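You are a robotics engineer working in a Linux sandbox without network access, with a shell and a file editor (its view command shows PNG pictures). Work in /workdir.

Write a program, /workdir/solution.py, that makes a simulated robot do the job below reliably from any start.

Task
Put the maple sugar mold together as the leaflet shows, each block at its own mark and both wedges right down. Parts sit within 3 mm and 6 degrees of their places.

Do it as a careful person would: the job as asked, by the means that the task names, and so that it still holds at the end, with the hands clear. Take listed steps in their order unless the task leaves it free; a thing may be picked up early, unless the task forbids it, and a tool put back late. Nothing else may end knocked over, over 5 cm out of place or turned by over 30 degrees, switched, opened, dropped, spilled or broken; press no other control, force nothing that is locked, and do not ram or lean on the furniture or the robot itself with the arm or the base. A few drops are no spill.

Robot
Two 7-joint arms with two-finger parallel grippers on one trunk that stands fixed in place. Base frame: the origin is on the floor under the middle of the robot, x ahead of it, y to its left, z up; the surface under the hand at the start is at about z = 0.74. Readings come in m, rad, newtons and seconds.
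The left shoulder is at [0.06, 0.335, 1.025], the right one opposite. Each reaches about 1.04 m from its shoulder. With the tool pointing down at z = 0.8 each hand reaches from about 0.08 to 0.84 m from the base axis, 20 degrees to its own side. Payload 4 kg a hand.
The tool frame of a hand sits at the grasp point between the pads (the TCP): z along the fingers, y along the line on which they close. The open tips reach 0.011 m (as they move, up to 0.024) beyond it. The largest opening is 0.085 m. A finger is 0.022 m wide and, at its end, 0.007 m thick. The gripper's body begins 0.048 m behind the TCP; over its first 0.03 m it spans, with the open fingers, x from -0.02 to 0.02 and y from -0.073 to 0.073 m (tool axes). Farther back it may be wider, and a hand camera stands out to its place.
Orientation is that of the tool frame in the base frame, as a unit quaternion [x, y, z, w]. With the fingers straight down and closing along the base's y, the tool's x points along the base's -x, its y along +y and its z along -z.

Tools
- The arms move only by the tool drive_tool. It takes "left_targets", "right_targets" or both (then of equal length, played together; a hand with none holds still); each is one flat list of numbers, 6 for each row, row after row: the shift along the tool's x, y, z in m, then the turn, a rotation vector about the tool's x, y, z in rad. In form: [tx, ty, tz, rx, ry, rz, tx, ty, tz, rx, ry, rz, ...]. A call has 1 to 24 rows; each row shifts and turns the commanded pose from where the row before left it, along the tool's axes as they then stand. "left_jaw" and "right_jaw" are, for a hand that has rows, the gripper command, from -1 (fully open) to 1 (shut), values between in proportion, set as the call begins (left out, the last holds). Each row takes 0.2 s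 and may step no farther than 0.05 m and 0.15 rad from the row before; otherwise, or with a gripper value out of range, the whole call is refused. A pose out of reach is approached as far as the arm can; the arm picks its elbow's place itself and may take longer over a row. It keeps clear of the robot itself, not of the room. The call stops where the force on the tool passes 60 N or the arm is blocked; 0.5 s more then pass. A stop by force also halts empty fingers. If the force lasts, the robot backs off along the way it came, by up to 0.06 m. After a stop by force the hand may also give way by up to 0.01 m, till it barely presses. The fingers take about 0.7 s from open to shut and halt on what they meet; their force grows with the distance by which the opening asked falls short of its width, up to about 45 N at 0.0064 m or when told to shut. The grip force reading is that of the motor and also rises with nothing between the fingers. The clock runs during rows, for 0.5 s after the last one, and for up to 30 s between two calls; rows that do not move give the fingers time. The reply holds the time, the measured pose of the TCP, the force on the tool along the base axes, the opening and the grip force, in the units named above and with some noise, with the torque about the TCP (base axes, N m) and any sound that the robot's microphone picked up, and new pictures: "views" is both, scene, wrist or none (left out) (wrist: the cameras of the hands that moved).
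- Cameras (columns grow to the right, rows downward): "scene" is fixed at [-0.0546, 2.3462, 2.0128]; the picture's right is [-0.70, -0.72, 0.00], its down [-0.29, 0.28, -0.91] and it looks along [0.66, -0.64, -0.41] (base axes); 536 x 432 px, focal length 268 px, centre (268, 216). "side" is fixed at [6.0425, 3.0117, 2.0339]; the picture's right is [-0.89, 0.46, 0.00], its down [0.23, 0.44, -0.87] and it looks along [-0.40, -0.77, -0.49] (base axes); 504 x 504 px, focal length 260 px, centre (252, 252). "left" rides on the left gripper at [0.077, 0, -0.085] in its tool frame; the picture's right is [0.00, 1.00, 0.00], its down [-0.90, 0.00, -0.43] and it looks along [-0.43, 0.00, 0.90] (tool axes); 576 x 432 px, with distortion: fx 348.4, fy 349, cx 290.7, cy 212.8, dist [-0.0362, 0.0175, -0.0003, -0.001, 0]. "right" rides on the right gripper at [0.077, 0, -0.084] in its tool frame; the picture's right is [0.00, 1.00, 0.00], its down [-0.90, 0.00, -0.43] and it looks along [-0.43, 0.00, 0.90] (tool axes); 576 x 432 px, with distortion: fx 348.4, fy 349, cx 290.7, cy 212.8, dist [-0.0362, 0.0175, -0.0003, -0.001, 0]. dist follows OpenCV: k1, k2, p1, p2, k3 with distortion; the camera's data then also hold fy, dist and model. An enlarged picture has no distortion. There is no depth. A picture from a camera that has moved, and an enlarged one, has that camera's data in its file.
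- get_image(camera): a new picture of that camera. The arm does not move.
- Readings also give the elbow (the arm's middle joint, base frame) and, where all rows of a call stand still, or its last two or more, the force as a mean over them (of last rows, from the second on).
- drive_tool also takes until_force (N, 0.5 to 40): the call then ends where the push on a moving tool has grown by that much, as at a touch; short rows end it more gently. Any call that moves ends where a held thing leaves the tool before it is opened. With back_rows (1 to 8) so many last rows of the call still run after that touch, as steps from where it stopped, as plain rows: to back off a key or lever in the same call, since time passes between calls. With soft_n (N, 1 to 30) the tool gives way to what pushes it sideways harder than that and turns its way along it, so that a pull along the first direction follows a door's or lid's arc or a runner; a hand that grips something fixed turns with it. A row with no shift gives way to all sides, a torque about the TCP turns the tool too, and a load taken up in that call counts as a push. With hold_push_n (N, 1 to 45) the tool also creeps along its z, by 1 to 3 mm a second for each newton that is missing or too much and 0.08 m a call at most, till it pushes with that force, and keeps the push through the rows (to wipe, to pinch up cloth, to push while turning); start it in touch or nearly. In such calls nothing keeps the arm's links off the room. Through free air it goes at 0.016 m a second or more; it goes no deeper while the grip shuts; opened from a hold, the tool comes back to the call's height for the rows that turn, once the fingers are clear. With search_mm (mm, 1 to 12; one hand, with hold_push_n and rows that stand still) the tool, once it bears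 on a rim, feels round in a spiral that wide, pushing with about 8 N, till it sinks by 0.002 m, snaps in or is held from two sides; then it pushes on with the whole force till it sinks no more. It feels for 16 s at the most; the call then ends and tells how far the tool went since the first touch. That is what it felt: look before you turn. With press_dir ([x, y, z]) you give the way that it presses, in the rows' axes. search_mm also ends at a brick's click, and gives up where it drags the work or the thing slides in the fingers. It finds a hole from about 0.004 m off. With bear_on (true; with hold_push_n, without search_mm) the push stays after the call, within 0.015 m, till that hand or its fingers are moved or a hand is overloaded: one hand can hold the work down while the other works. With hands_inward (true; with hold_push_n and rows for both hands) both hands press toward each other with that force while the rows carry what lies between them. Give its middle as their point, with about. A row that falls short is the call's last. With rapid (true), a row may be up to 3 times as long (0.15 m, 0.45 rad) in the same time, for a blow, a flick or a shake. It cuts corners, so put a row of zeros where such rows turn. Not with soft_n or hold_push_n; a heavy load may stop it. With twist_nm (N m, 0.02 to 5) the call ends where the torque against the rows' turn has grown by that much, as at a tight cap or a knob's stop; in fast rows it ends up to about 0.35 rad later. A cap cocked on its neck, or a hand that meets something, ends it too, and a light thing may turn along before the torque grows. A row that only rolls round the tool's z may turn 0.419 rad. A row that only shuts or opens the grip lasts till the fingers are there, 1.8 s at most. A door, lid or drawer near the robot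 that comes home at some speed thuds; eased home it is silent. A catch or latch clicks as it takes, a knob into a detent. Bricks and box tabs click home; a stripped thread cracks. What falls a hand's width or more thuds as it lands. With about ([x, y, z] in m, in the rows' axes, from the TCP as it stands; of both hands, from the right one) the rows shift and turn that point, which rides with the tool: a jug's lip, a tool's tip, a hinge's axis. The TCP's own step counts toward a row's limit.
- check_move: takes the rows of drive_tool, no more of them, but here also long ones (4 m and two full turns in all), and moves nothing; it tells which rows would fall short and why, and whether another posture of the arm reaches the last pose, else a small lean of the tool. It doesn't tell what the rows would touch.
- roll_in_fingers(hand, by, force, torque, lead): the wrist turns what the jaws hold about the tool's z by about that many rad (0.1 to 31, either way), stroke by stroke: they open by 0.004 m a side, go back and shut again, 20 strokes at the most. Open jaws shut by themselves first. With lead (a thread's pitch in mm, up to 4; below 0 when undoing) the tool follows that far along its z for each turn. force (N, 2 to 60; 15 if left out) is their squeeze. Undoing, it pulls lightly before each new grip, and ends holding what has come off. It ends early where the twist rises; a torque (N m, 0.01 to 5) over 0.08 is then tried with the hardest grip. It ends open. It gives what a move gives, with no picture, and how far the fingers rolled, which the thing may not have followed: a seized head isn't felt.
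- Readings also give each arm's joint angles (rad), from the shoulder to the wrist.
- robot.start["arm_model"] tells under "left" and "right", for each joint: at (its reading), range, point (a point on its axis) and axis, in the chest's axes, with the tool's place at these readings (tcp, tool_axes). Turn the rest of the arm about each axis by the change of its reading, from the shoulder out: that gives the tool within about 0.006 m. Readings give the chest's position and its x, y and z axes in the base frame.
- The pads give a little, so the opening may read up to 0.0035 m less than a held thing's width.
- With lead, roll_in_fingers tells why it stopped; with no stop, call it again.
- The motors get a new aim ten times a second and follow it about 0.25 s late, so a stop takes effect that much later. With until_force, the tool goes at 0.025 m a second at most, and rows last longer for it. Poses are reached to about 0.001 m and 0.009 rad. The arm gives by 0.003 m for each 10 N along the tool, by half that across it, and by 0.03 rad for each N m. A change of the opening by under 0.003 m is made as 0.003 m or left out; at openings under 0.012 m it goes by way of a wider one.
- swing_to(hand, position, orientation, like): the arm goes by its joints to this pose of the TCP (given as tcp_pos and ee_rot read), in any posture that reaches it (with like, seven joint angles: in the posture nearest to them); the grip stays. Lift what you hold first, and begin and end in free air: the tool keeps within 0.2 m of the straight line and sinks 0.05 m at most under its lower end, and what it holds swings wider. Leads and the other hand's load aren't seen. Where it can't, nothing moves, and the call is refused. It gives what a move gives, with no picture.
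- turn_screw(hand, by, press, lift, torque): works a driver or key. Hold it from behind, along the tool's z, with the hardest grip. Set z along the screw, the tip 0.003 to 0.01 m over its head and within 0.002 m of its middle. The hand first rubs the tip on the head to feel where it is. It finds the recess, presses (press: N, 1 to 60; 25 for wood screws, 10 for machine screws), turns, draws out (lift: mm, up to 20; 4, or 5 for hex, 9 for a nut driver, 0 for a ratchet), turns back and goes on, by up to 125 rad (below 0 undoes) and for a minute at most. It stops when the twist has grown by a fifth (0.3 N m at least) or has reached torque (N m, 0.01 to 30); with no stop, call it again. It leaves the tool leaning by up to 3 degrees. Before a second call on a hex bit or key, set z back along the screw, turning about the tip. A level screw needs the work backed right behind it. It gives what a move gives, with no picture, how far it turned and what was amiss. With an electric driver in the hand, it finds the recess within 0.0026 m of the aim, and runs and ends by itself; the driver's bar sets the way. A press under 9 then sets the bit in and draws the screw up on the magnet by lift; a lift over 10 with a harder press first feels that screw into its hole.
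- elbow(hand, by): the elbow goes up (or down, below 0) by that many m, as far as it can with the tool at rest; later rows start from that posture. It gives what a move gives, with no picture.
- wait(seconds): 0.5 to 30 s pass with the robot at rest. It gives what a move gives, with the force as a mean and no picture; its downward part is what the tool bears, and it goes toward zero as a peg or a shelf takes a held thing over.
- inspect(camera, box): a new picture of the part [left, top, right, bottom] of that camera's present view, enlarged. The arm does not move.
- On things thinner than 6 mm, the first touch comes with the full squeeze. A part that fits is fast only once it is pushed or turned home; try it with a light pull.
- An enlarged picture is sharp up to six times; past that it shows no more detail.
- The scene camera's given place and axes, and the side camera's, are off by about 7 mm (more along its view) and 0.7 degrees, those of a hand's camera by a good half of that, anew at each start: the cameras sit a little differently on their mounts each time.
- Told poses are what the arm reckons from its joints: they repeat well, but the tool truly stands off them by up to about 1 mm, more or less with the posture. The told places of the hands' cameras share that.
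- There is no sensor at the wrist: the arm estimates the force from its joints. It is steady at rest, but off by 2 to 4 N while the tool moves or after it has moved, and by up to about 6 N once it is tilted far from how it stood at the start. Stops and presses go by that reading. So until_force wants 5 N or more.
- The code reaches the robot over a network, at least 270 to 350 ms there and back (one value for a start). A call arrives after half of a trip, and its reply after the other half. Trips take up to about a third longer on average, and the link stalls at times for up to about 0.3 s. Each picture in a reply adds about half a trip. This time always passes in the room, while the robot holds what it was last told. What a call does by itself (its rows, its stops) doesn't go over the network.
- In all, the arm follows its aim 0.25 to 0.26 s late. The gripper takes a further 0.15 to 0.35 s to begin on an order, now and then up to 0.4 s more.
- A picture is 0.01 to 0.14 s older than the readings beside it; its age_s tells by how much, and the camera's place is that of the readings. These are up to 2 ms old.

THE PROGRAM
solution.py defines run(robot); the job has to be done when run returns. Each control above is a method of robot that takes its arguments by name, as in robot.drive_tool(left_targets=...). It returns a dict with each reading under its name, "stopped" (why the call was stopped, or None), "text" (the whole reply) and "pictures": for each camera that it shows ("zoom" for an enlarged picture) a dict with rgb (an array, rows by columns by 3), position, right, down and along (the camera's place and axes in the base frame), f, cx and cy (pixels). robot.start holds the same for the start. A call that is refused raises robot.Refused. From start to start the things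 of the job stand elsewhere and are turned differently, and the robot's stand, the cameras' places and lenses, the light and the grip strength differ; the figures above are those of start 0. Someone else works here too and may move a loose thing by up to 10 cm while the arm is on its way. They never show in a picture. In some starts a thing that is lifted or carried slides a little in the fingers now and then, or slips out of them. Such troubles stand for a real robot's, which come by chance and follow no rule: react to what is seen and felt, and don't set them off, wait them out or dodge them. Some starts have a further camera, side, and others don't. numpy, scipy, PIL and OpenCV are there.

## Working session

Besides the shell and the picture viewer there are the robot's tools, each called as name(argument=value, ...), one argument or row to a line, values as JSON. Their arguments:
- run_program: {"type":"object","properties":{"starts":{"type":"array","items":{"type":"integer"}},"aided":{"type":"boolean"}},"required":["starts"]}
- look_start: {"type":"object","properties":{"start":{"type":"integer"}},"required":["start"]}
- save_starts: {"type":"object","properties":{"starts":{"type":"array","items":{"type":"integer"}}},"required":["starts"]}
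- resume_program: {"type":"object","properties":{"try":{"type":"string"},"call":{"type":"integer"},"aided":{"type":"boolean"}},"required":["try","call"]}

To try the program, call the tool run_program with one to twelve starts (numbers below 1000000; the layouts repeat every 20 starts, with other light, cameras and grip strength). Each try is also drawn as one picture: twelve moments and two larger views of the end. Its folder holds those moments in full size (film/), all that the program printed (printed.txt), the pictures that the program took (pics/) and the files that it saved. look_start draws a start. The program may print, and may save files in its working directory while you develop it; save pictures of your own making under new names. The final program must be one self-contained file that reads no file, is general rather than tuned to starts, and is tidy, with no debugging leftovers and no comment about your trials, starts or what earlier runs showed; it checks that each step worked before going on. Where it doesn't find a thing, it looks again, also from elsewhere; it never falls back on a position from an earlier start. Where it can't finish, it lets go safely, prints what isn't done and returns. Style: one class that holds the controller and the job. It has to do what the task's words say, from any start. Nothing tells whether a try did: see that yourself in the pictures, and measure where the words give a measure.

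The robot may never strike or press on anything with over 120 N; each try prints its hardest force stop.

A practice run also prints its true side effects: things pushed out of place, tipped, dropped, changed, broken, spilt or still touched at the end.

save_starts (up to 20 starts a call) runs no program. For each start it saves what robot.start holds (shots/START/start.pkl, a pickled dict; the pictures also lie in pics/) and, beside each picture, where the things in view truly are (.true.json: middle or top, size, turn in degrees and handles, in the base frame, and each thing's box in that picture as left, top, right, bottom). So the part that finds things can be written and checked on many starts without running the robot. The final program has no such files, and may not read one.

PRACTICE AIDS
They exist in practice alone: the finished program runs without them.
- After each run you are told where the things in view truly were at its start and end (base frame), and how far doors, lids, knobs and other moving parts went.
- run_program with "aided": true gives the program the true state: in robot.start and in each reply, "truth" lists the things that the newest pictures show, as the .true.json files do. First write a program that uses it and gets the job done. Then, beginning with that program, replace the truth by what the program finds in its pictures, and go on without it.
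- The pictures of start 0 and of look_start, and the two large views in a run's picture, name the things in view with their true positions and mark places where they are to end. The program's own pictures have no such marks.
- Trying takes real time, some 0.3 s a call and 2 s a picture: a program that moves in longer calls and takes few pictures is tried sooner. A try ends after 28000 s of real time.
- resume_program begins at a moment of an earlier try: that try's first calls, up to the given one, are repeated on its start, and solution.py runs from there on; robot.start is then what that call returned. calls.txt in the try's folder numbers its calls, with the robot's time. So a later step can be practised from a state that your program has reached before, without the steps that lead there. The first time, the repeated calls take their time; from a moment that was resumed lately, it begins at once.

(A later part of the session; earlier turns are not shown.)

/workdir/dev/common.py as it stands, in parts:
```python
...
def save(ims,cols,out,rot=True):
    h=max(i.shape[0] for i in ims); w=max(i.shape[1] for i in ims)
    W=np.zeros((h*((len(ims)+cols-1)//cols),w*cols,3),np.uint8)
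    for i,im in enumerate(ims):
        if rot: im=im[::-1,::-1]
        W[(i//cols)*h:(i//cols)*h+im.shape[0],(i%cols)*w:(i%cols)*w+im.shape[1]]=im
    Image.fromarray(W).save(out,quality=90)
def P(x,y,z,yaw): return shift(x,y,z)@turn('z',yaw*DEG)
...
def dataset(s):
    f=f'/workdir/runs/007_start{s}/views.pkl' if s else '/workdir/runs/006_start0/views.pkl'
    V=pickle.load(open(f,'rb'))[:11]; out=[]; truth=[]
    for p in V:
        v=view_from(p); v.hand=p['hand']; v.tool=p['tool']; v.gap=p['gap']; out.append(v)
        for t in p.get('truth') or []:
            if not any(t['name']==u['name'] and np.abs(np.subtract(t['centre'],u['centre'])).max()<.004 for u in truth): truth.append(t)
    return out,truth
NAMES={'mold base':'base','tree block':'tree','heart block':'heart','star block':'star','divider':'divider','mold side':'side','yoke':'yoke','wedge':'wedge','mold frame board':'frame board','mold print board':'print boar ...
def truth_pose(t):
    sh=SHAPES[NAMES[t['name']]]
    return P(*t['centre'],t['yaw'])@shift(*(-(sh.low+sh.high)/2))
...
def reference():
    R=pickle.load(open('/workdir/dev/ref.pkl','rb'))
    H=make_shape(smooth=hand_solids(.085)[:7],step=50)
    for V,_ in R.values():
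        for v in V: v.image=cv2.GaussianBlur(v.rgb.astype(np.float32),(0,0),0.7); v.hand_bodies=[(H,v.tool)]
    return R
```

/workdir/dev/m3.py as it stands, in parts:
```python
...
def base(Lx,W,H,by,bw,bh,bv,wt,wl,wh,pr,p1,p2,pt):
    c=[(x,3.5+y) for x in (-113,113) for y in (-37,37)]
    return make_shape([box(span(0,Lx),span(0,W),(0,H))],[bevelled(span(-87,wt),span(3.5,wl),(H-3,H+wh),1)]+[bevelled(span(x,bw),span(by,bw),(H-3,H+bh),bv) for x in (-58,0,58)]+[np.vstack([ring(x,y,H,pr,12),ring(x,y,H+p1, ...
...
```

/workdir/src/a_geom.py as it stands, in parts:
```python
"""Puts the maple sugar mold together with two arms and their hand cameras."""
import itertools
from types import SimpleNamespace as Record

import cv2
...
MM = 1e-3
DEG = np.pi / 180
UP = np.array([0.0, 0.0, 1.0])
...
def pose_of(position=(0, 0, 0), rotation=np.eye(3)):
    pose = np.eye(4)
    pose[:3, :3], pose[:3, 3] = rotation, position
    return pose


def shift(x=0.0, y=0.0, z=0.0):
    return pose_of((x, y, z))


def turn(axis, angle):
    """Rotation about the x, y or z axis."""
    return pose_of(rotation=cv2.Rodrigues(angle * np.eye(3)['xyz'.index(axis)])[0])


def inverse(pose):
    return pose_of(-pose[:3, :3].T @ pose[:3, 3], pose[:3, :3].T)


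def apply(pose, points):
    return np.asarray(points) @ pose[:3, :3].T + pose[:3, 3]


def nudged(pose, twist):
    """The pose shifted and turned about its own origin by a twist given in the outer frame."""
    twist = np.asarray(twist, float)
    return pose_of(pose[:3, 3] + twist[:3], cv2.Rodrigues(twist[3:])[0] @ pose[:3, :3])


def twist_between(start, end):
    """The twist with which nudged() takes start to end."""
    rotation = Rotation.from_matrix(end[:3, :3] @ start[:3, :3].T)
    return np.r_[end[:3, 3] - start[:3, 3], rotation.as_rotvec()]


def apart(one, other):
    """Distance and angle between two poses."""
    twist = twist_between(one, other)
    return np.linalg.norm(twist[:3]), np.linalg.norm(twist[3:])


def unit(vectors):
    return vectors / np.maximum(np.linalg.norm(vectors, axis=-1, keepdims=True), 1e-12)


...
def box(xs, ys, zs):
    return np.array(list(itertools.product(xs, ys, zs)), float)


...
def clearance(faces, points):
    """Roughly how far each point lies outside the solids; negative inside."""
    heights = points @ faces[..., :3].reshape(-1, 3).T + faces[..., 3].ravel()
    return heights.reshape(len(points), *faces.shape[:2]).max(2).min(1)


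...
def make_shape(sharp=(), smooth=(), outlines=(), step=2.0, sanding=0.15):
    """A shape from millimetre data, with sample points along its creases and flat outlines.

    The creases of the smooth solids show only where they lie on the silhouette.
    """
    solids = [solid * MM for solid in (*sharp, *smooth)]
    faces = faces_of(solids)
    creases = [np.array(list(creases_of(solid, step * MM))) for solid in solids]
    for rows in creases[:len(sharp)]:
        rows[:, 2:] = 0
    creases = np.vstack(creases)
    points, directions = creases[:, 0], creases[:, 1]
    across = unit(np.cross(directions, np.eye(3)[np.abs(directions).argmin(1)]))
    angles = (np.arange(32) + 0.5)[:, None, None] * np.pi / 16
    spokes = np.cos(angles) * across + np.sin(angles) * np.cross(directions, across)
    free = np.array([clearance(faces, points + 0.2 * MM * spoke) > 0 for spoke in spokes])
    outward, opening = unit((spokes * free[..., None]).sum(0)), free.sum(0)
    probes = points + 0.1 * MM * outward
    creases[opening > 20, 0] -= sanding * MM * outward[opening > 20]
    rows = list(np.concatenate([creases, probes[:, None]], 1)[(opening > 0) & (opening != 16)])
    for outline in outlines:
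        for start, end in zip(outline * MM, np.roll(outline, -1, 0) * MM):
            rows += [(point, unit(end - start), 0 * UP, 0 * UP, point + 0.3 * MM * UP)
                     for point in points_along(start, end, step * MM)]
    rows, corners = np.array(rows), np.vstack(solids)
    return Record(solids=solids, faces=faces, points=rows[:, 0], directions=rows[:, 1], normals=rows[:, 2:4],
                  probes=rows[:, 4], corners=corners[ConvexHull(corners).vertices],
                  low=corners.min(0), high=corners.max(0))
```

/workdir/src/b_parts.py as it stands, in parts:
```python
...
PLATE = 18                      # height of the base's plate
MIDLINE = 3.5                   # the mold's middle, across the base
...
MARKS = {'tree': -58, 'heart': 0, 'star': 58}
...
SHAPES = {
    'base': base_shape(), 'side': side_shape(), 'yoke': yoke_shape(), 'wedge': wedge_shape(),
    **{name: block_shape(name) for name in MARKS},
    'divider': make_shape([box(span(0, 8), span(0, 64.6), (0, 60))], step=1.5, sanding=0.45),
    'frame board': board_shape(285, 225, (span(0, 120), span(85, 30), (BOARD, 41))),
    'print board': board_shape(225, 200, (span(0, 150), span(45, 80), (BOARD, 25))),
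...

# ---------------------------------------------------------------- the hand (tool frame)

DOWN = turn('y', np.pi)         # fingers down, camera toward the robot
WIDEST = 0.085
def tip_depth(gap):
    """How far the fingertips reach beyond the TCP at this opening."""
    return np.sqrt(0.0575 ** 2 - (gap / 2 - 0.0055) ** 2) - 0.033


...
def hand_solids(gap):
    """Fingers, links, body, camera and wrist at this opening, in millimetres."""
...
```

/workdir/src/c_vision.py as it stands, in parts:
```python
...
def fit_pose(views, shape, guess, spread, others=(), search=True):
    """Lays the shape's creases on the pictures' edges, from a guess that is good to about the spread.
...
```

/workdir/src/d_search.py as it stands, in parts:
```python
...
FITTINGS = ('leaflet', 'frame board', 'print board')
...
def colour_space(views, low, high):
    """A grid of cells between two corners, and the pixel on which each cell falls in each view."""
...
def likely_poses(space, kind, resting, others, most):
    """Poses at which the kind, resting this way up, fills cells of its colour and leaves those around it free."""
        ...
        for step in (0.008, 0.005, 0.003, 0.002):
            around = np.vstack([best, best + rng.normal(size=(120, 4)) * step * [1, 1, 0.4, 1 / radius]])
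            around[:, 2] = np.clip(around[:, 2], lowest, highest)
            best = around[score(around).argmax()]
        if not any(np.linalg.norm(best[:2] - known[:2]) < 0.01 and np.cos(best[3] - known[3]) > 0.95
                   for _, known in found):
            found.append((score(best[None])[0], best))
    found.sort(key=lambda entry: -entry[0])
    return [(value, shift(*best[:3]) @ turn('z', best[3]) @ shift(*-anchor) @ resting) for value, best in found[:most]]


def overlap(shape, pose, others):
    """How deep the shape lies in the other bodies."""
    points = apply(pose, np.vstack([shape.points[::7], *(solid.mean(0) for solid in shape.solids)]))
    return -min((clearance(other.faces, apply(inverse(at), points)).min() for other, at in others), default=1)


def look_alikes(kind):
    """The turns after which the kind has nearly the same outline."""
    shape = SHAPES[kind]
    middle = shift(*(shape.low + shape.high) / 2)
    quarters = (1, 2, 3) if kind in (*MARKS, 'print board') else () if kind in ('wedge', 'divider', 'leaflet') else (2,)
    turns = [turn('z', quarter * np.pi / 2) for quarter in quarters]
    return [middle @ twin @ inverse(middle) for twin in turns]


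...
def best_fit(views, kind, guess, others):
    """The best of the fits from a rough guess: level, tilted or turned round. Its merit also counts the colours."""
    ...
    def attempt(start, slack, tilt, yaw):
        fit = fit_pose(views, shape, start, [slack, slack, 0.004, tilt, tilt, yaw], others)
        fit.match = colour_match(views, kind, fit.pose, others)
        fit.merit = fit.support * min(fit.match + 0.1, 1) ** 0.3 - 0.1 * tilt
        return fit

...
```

```bash
cd /workdir; cat >> dev/common.py <<'E'
def layout(s):
    T=[]
    for f in sorted(glob.glob(f'/workdir/shots/{s}/pics/*.true.json')):
        d=json.load(open(f)); d=d if isinstance(d,list) else d.get('things',d)
        for t in d:
            if 'centre' in t and not any(t['name']==u['name'] and np.abs(np.subtract(t['centre'],u['centre'])).max()<.004 for u in T): T.append(t)
    return T
def plan_image(bodies,label='',k=420):
    im=np.full((int(k*.95),int(k*1.3),3),255,np.uint8)
    uv=lambda p:np.c_[(0.65-p[:,1])*k,(1.1-p[:,0])*k].astype(np.int32)
    col={'base':(230,180,100),'side':(190,80,50),'yoke':(70,40,20),'wedge':(255,0,255),'divider':(200,140,0),'leaflet':(200,200,200),'tree':(0,160,0),'heart':(255,0,0),'star':(220,220,0)}
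    for n,p in sorted(bodies,key=lambda b:'board' not in b[0]):
        for i,so in enumerate(SHAPES[n].solids):
            h=cv2.convexHull(uv(apply(p,so))); cv2.fillConvexPoly(im,h,col.get(n,(150,180,220)))
            if n=='base' or 'board' in n: cv2.polylines(im,[h],True,(0,0,0))
    for g in (1,-1): cv2.circle(im,tuple(uv(np.array([[.06,.335*g]]))[0].tolist()),int(.70*k),(0,0,255))
    cv2.putText(im,label,(5,20),0,.7,(0,0,0),2); return im
E
cat > dev/t.py <<'E'
exec(open('/workdir/dev/common.py').read())
ims=[]
for s in range(20):
    B=[]
    for t in layout(s):
        if 'leaf' in t['name']: B.append(('leaflet',P(*t['centre'][:2],.74,t['yaw'])))
        elif t['name'] in NAMES: B.append((NAMES[t['name']],truth_pose(t)))
    ims.append(plan_image(B,str(s)))
save(ims,4,'/workdir/pics/t.jpg',rot=False)
V,T=dataset(4)
for h in ('left','right'):
    X=[inverse(v.tool)@v.camera for v in V if v.hand==h]; print(np.array([twist_between(X[0],x) for x in X])*1e3)
p=pickle.load(open('/workdir/runs/007_start4/views.pkl','rb'))[0]; print({k:v for k,v in p.items() if k not in('rgb','truth','tool')})
E
python dev/t.py
```

```text
[[ 0.    0.    0.    0.    0.    0.  ]
 [ 0.08 -0.92 -0.3  -0.62  1.54 -1.59]
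 [-1.15  0.9   0.62  1.46  0.17 -0.24]
 [-1.23  0.99  0.01  0.63  4.48 -1.19]
 [-0.59  0.51  0.2  -0.12  3.15 -2.65]]
[[ 0.    0.    0.    0.    0.    0.  ]
 [-0.38 -0.51 -0.06  2.93 -0.32 -0.16]
 [ 0.02 -0.32  0.04  1.25  0.88  0.6 ]
 [ 0.59 -0.08  0.77  3.06 -4.04  2.75]
 [ 0.11  0.47  0.47  4.46 -0.26  3.41]]
{'position': array([0.46, 0.31, 1.14]), 'right': array([-0.2 ,  0.98,  0.  ]), 'down': array([0.91, 0.19, 0.37]), 'along': array([ 0.37,  0.08, -0.93]), 'f': 341.8, 'cx': 289.7, 'cy': 214.8, 'age_s': 0.029, 'hand': 'left', 'gap': 0.0853}
```

View /workdir/pics/t.jpg

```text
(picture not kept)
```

```bash
cd /workdir; python - <<'E'
s=open('src/a_geom.py').read()
s=s.replace("import itertools\n","import itertools\nfrom functools import lru_cache\n")
s=s.replace('''def unit(vectors):''','''def raised(pose, height, direction=UP):
    return shift(*(height * direction)) @ pose


def wrapped(angle):
    return (angle + np.pi) % (2 * np.pi) - np.pi


def unit(vectors):''')
s=s.replace('''                  probes=rows[:, 4], corners=corners[ConvexHull(corners).vertices],
                  low=corners.min(0), high=corners.max(0))
''','''                  probes=rows[:, 4], corners=corners[ConvexHull(corners).vertices],
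                  frame=np.vstack([corners, rows[::max(1, int(4 / step)), 0]]), low=corners.min(0), high=corners.max(0))


def joined(bodies):
    """One rigid shape made of several bodies (pairs of shape and pose)."""
    count = max(shape.faces.shape[1] for shape, _ in bodies)
    faces = np.vstack([shape.faces[:, np.arange(count) % shape.faces.shape[1]] @ inverse(pose) for shape, pose in bodies])
    places = {name: np.vstack([apply(pose, getattr(shape, name)) for shape, pose in bodies])
              for name in ('points', 'probes', 'frame', 'corners')}
    ways = {name: np.vstack([getattr(shape, name) @ pose[:3, :3].T for shape, pose in bodies])
            for name in ('directions', 'normals')}
    return Record(faces=faces, low=places['frame'].min(0), high=places['frame'].max(0), **places, **ways)


def room_around(shape, pose, others, enough=0.03):
    """The least gap between a body and the others; negative where they overlap."""
    least = enough
    for other, at in others:
        relative = inverse(at) @ pose
        corners = apply(relative, shape.corners)
        if (corners.min(0) > other.high + least).any() or (corners.max(0) < other.low - least).any():
            continue
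        for points, solid in ((apply(relative, shape.frame), other), (apply(inverse(relative), other.frame), shape)):
            margin = max(least, 0)
            points = points[((points > solid.low - margin) & (points < solid.high + margin)).all(1)]
            if len(points):
                least = min(least, clearance(solid.faces, points).min())
    return least
''')
open('src/a_geom.py','w').write(s)

s=open('src/b_parts.py').read()
s=s.replace('''

# ---------------------------------------------------------------- the hand''','''STOCK = {'base': 1, 'leaflet': 1, 'print board': 1, 'frame board': 1, 'side': 2, 'divider': 3,
         'tree': 1, 'heart': 1, 'star': 1, 'wedge': 2, 'yoke': 2}

# Turns that leave a part looking the same.
SYMMETRIES = {kind: [np.eye(4)] for kind in SHAPES}
SYMMETRIES['wedge'].append(turn('z', np.pi))
SYMMETRIES['divider'] += [shift(z=0.03) @ turn(axis, np.pi) @ shift(z=-0.03) for axis in 'zxy']


def make_seat(name, kind, place, gates, mates=(), reverse=False):
    """A part's place on the base. The gates are the heights above it at which the part enters something,
    each with a sideways allowance; the mates are the seats of the parts that it fits into."""
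    pose = shift(*np.multiply(place, MM)) @ turn('z', np.pi * reverse)
    return Record(name=name, kind=kind, pose=pose, gates=np.multiply(gates, MM), mates=mates)


def leaflet_steps():
    """The seats, grouped and ordered as in the leaflet."""
    ends, sides = {'tree-end': -113, 'star-end': 113}, ('marked-edge side', 'plain-edge side')
    return [
        [make_seat(f'{kind} block', kind, (x, MIDLINE, PLATE), [(45, 1.5, 0)] * (kind == 'tree') + [(7, 0, 0)])
         for kind, x in MARKS.items()],
        [make_seat(name, 'side', (0, MIDLINE + 37 * way, PLATE), [(45, 0, way), (17, 0, 0)], reverse=way > 0)
         for name, way in zip(sides, (-1, 1))],
        [make_seat(f'divider after the {kind}', 'divider', (x + 29, MIDLINE, PLATE), [(45, 0, 0)], sides)
         for kind, x in MARKS.items()],
        [make_seat(f'{end} yoke', 'yoke', (x, 0, PLATE + 13), [(26, 0, 0.5), (6, 0, 0)], sides)
         for end, x in ends.items()],
        [make_seat(f'{end} wedge', 'wedge', (x, -46.7, PLATE + 17), [(40, 0, 0)], [f'{end} yoke'])
         for end, x in ends.items()],
    ]


# ---------------------------------------------------------------- the hand''')
s+='''

@lru_cache(maxsize=None)
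def hand_parts(millimetres):
    solids = hand_solids(millimetres * MM)
    return Record(whole=make_shape(solids, step=5), jaws=make_shape(solids[:7], step=20),
                  unpadded=make_shape([solids[index] for index in (2, 5, 6, 7, 8, 9, 10)], step=5))


def hand_at(gap):
    """The whole hand, the jaws that its camera sees, and what lies behind the fingers, at this opening."""
    return hand_parts(int(np.clip(round(gap / MM), 0, 85)))


# Where a kind can be gripped: the middle and size of a box, a cost for each axis along which the jaws may close,
# and a cost for each centimetre between the grip and the box's middle.
HANDLES = {
    'base': ((-87, MIDLINE, 42), (8, 64.5, 42), {1: 0, 0: 1}, 0.1),
    'side': ((0, 0, 22.5), (200, 18, 45), {1: 0, 2: 0.5}, 0.25),
    'yoke': ((0, 0, 35), (22, 126, 18), {0: 0, 2: 0.5}, 0.1),
    'wedge': ((0, 0, 49), (22, 14, 18), {0: 0, 1: 1}, 0.5),
    'divider': ((0, 0, 30), (8, 64.6, 60), {0: 0, 1: 1, 2: 1}, 0.3),
    **{kind: ((0, 0, 8), (48.2, 54, 16), {0: 0, 1: 0}, 0.5) for kind in MARKS},
}


@lru_cache(maxsize=None)
def grasps_for(kind):
    """Tool poses in the part's frame, with the width gripped and a cost that favours broad, balanced holds."""
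    middle, size, axes, lever_cost = HANDLES[kind]
    poses, widths, costs = [], [], []
    for axis, extra in axes.items():
        closing = np.eye(3)[axis]
        face = box(*([0] if index == axis else np.arange(0.5, length) - length / 2 for index, length in enumerate(size)))
        for angle in np.arange(0, 360, 15) * DEG:
            approach = cv2.Rodrigues(closing * angle)[0] @ np.roll(closing, 1)
            lateral = np.cross(closing, approach)
            across, along = face @ lateral, face @ approach
            count = int((across.max() - 4) / 6)
            for offset, depth in itertools.product(np.arange(-count, count + 1) * 6, (7, 9, 11, 14, 18, 23)):
                band = np.abs(across - offset) < 10
                tip = along[band].min() + depth
                touched = band & (along < tip)
                if touched.sum() < 70:
                    continue
                tcp = (middle + offset * lateral + tip * approach) * MM - tip_depth(size[axis] * MM) * approach
                cost = extra + 2.5 * np.exp(-touched.sum() / 200) + lever_cost * np.linalg.norm(face[touched].mean(0)) / 10
                for flip in (1, -1):
                    poses.append(pose_of(tcp, np.c_[flip * lateral, flip * closing, approach]))
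                    widths.append(size[axis] * MM)
                    costs.append(cost)
    return Record(poses=np.array(poses), widths=np.array(widths), costs=np.array(costs))


# ---------------------------------------------------------------- the arms

HANDS = {'left': 1, 'right': -1}
SHOULDER = {hand: np.array([0.06, 0.335 * way, 1.025]) for hand, way in HANDS.items()}
WRIST_LENGTH = 0.31             # from the wrist's middle to the TCP
ARM_LENGTH = 0.728              # from the shoulder to the wrist's middle, nearly stretched


def wrist_from(hand, poses):
    """Where the wrist stands from the shoulder for one or many tool poses."""
    return poses[..., :3, 3] - WRIST_LENGTH * poses[..., :3, 2] - SHOULDER[hand]


def heading(poses):
    """How far the tool is turned about the vertical, whatever its lean."""
    return np.arctan2(-poses[..., 1, 0] - poses[..., 0, 1], poses[..., 1, 1] - poses[..., 0, 0])


def bearing(hand, poses):
    wrist = wrist_from(hand, poses)
    return np.arctan2(wrist[..., 1], wrist[..., 0])


def strain(hand, poses):
    """A cost for tool poses: it grows near the arm's limits, and is infinite beyond them."""
    wrist = wrist_from(hand, poses)
    stretch = np.linalg.norm(wrist, axis=-1)
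    lean = np.arccos(np.clip(-poses[..., 2, 2], -1, 1))
    roll_left = np.abs(wrapped(heading(poses) - bearing(hand, poses)))
    backward = (poses[..., :3, 2] * unit(wrist)).sum(-1)
    cost = (lean / (25 * DEG)) ** 1.5 + np.maximum(stretch - ARM_LENGTH + 0.03, 0) * 30
    cost = cost + 1.5 * np.maximum(0.8 - roll_left, 0) + 6 * np.maximum(-0.35 - backward, 0)
    return np.where((stretch < ARM_LENGTH) & (stretch > 0.2), cost, np.inf)


def glide(start, end, spin=None, step=0.04, swivel=0.14):
    """Evenly spaced poses from start (left out) to end, turning about the vertical by spin on the way."""
    spin = wrapped(heading(end) - heading(start)) if spin is None else spin
    rest = twist_between(start, turn('z', -spin) @ end)[3:]
    way = end[:3, 3] - start[:3, 3]
    count = int(np.ceil(max(np.linalg.norm(way) / step, (abs(spin) + np.linalg.norm(rest)) / swivel, 1)))
    return [nudged(nudged(start, np.r_[way, rest] * share), np.r_[0, 0, 0, 0, 0, spin * share])
            for share in np.arange(1, count + 1) / count]


def rows_through(poses):
    """The drive rows that lead from the first pose through the others."""
    return [twist_between(np.eye(4), inverse(one) @ other) for one, other in zip(poses, poses[1:])]
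'''
open('src/b_parts.py','w').write(s)

s=open('src/d_search.py').read()
a=s.index("def overlap("); b=s.index("def look_alikes")
s=s[:a]+s[b:]
s+='''

def find(views, space, kind, wanted, things):
    """Poses of up to so many things of this kind, upright if possible, else lying on any face."""
    shape, found = SHAPES[kind], []
    others = [(SHAPES[thing.kind], thing.pose) for thing in things]
    solid = [(SHAPES[thing.kind], thing.pose) for thing in things if 'board' not in thing.kind or kind in FITTINGS]
    lying = [turn(axis, angle * DEG) for axis, angle in (('y', 90), ('y', -90), ('x', 90), ('x', -90), ('y', 180))]
    fixed = kind in ('base', *FITTINGS)
    for restings, most in (([np.eye(4)], 6 + 3 * wanted), ([] if fixed else lying, 4)):
        taken = [(shape, pose) for pose in found]
        guesses = [pose for resting in restings for pose in likely_poses(space, kind, resting, others + taken, most)]
        fits = [best_fit(views, kind, guess, others + taken) for guess in guesses]
        for fit in sorted(fits, key=lambda fit: -fit.merit):
            clear = room_around(shape, fit.pose, solid + [(shape, pose) for pose in found]) > -0.004
            if fit.merit > (0.5 if fixed else 0.6) and clear and len(found) < wanted:
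                found.append(fit.pose)
        if len(found) == wanted:
            break
    return found


def calibrate(views, base):
    """The twist for each hand's camera mount, and the base's pose, with which all views of the base agree best."""
    fits = [(view, fit_pose([view], SHAPES['base'], base, [0.008] * 3 + [0.015] * 3)) for view in views]
    fits = [(view, fit) for view, fit in fits if fit.support > 0.55 and fit.count > 150]
    wobble = np.diag([0.0005] * 3 + [0.0012] * 3) ** 2
    level = pose_of(base[:3, 3], turn('z', np.arctan2(base[1, 0], base[0, 0]))[:3, :3])

    def misfits(values):
        twists, pose = dict(zip(HANDS, values.reshape(3, 6))), nudged(level, values[12:])
        result = [values[:12] / np.tile([0.005] * 3 + [0.008] * 3, 2), values[12:] / [1, 1, 1, 0.001, 0.001, 1]]
        for view, fit in fits:
            camera = view.tool @ nudged(inverse(view.tool) @ view.camera, twists[view.hand])
            error = twist_between(pose, camera @ inverse(view.camera) @ fit.pose)
            result.append(np.linalg.solve(np.linalg.cholesky(4 * np.linalg.inv(fit.information) + wobble), error))
        return np.concatenate(result)

    values = least_squares(misfits, np.zeros(18), x_scale=0.001, loss='soft_l1', f_scale=2).x
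    return dict(zip(HANDS, values.reshape(3, 6))), nudged(level, values[12:])
'''
s=s.replace("return [(value, shift(*best[:3]) @ turn('z', best[3]) @ shift(*-anchor) @ resting) for value, best in found[:most]]","return [shift(*best[:3]) @ turn('z', best[3]) @ shift(*-anchor) @ resting for _, best in found[:most]]")
s=s.replace("fit.merit = fit.support * min(fit.match + 0.1, 1) ** 0.3 - 0.1 * tilt","fit.merit = fit.support * min(fit.match + 0.1, 1) ** 0.3 * min(fit.count / 150, 1) ** 0.5 - 0.1 * tilt")
open('src/d_search.py','w').write(s)
E
cat > dev/det3.py <<'E'
exec(open('/workdir/dev/common.py').read())
import time
R=reference()
for s in map(int,sys.argv[1:]):
    V,B=R[s]; t0=time.time()
    sp=colour_space(V,(.2,-.62,.742),(1.05,.62,.83)); sp.headroom=.02
    things=[]; txt=[]
    for kind,n in STOCK.items():
        F=find(V,sp,kind,n,things); things+=[Record(kind=kind,pose=p) for p in F]
        if len(F)<n: txt.append('MISSING '+kind)
        for p in F:
            tr=[q@y for m,q,_ in B if m==kind for y in SYMMETRIES[kind]]
            if tr:
                d,a=min((apart(q,p) for q in tr),key=lambda e:e[0]+e[1]*.02)
                if d>.002 or a>.035: txt.append('%s %.1fmm %.1fdeg'%(kind,d*1e3,a/DEG))
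    print(s,'%.0fs'%(time.time()-t0),txt,flush=True)
E
export OMP_NUM_THREADS=1 OPENBLAS_NUM_THREADS=1; python dev/det3.py 0 2 4 6 7 & python dev/det3.py 10 14 16 17; wait
```

```text
10 27s ['wedge 0.3mm 2.8deg', 'wedge 0.5mm 2.9deg']
0 32s []
14 33s ['wedge 2.3mm 4.6deg', 'wedge 3.2mm 3.9deg']
2 30s []
16 32s []
4 34s []
17 30s []
6 34s ['yoke 2.0mm 0.3deg']
7 32s []
```

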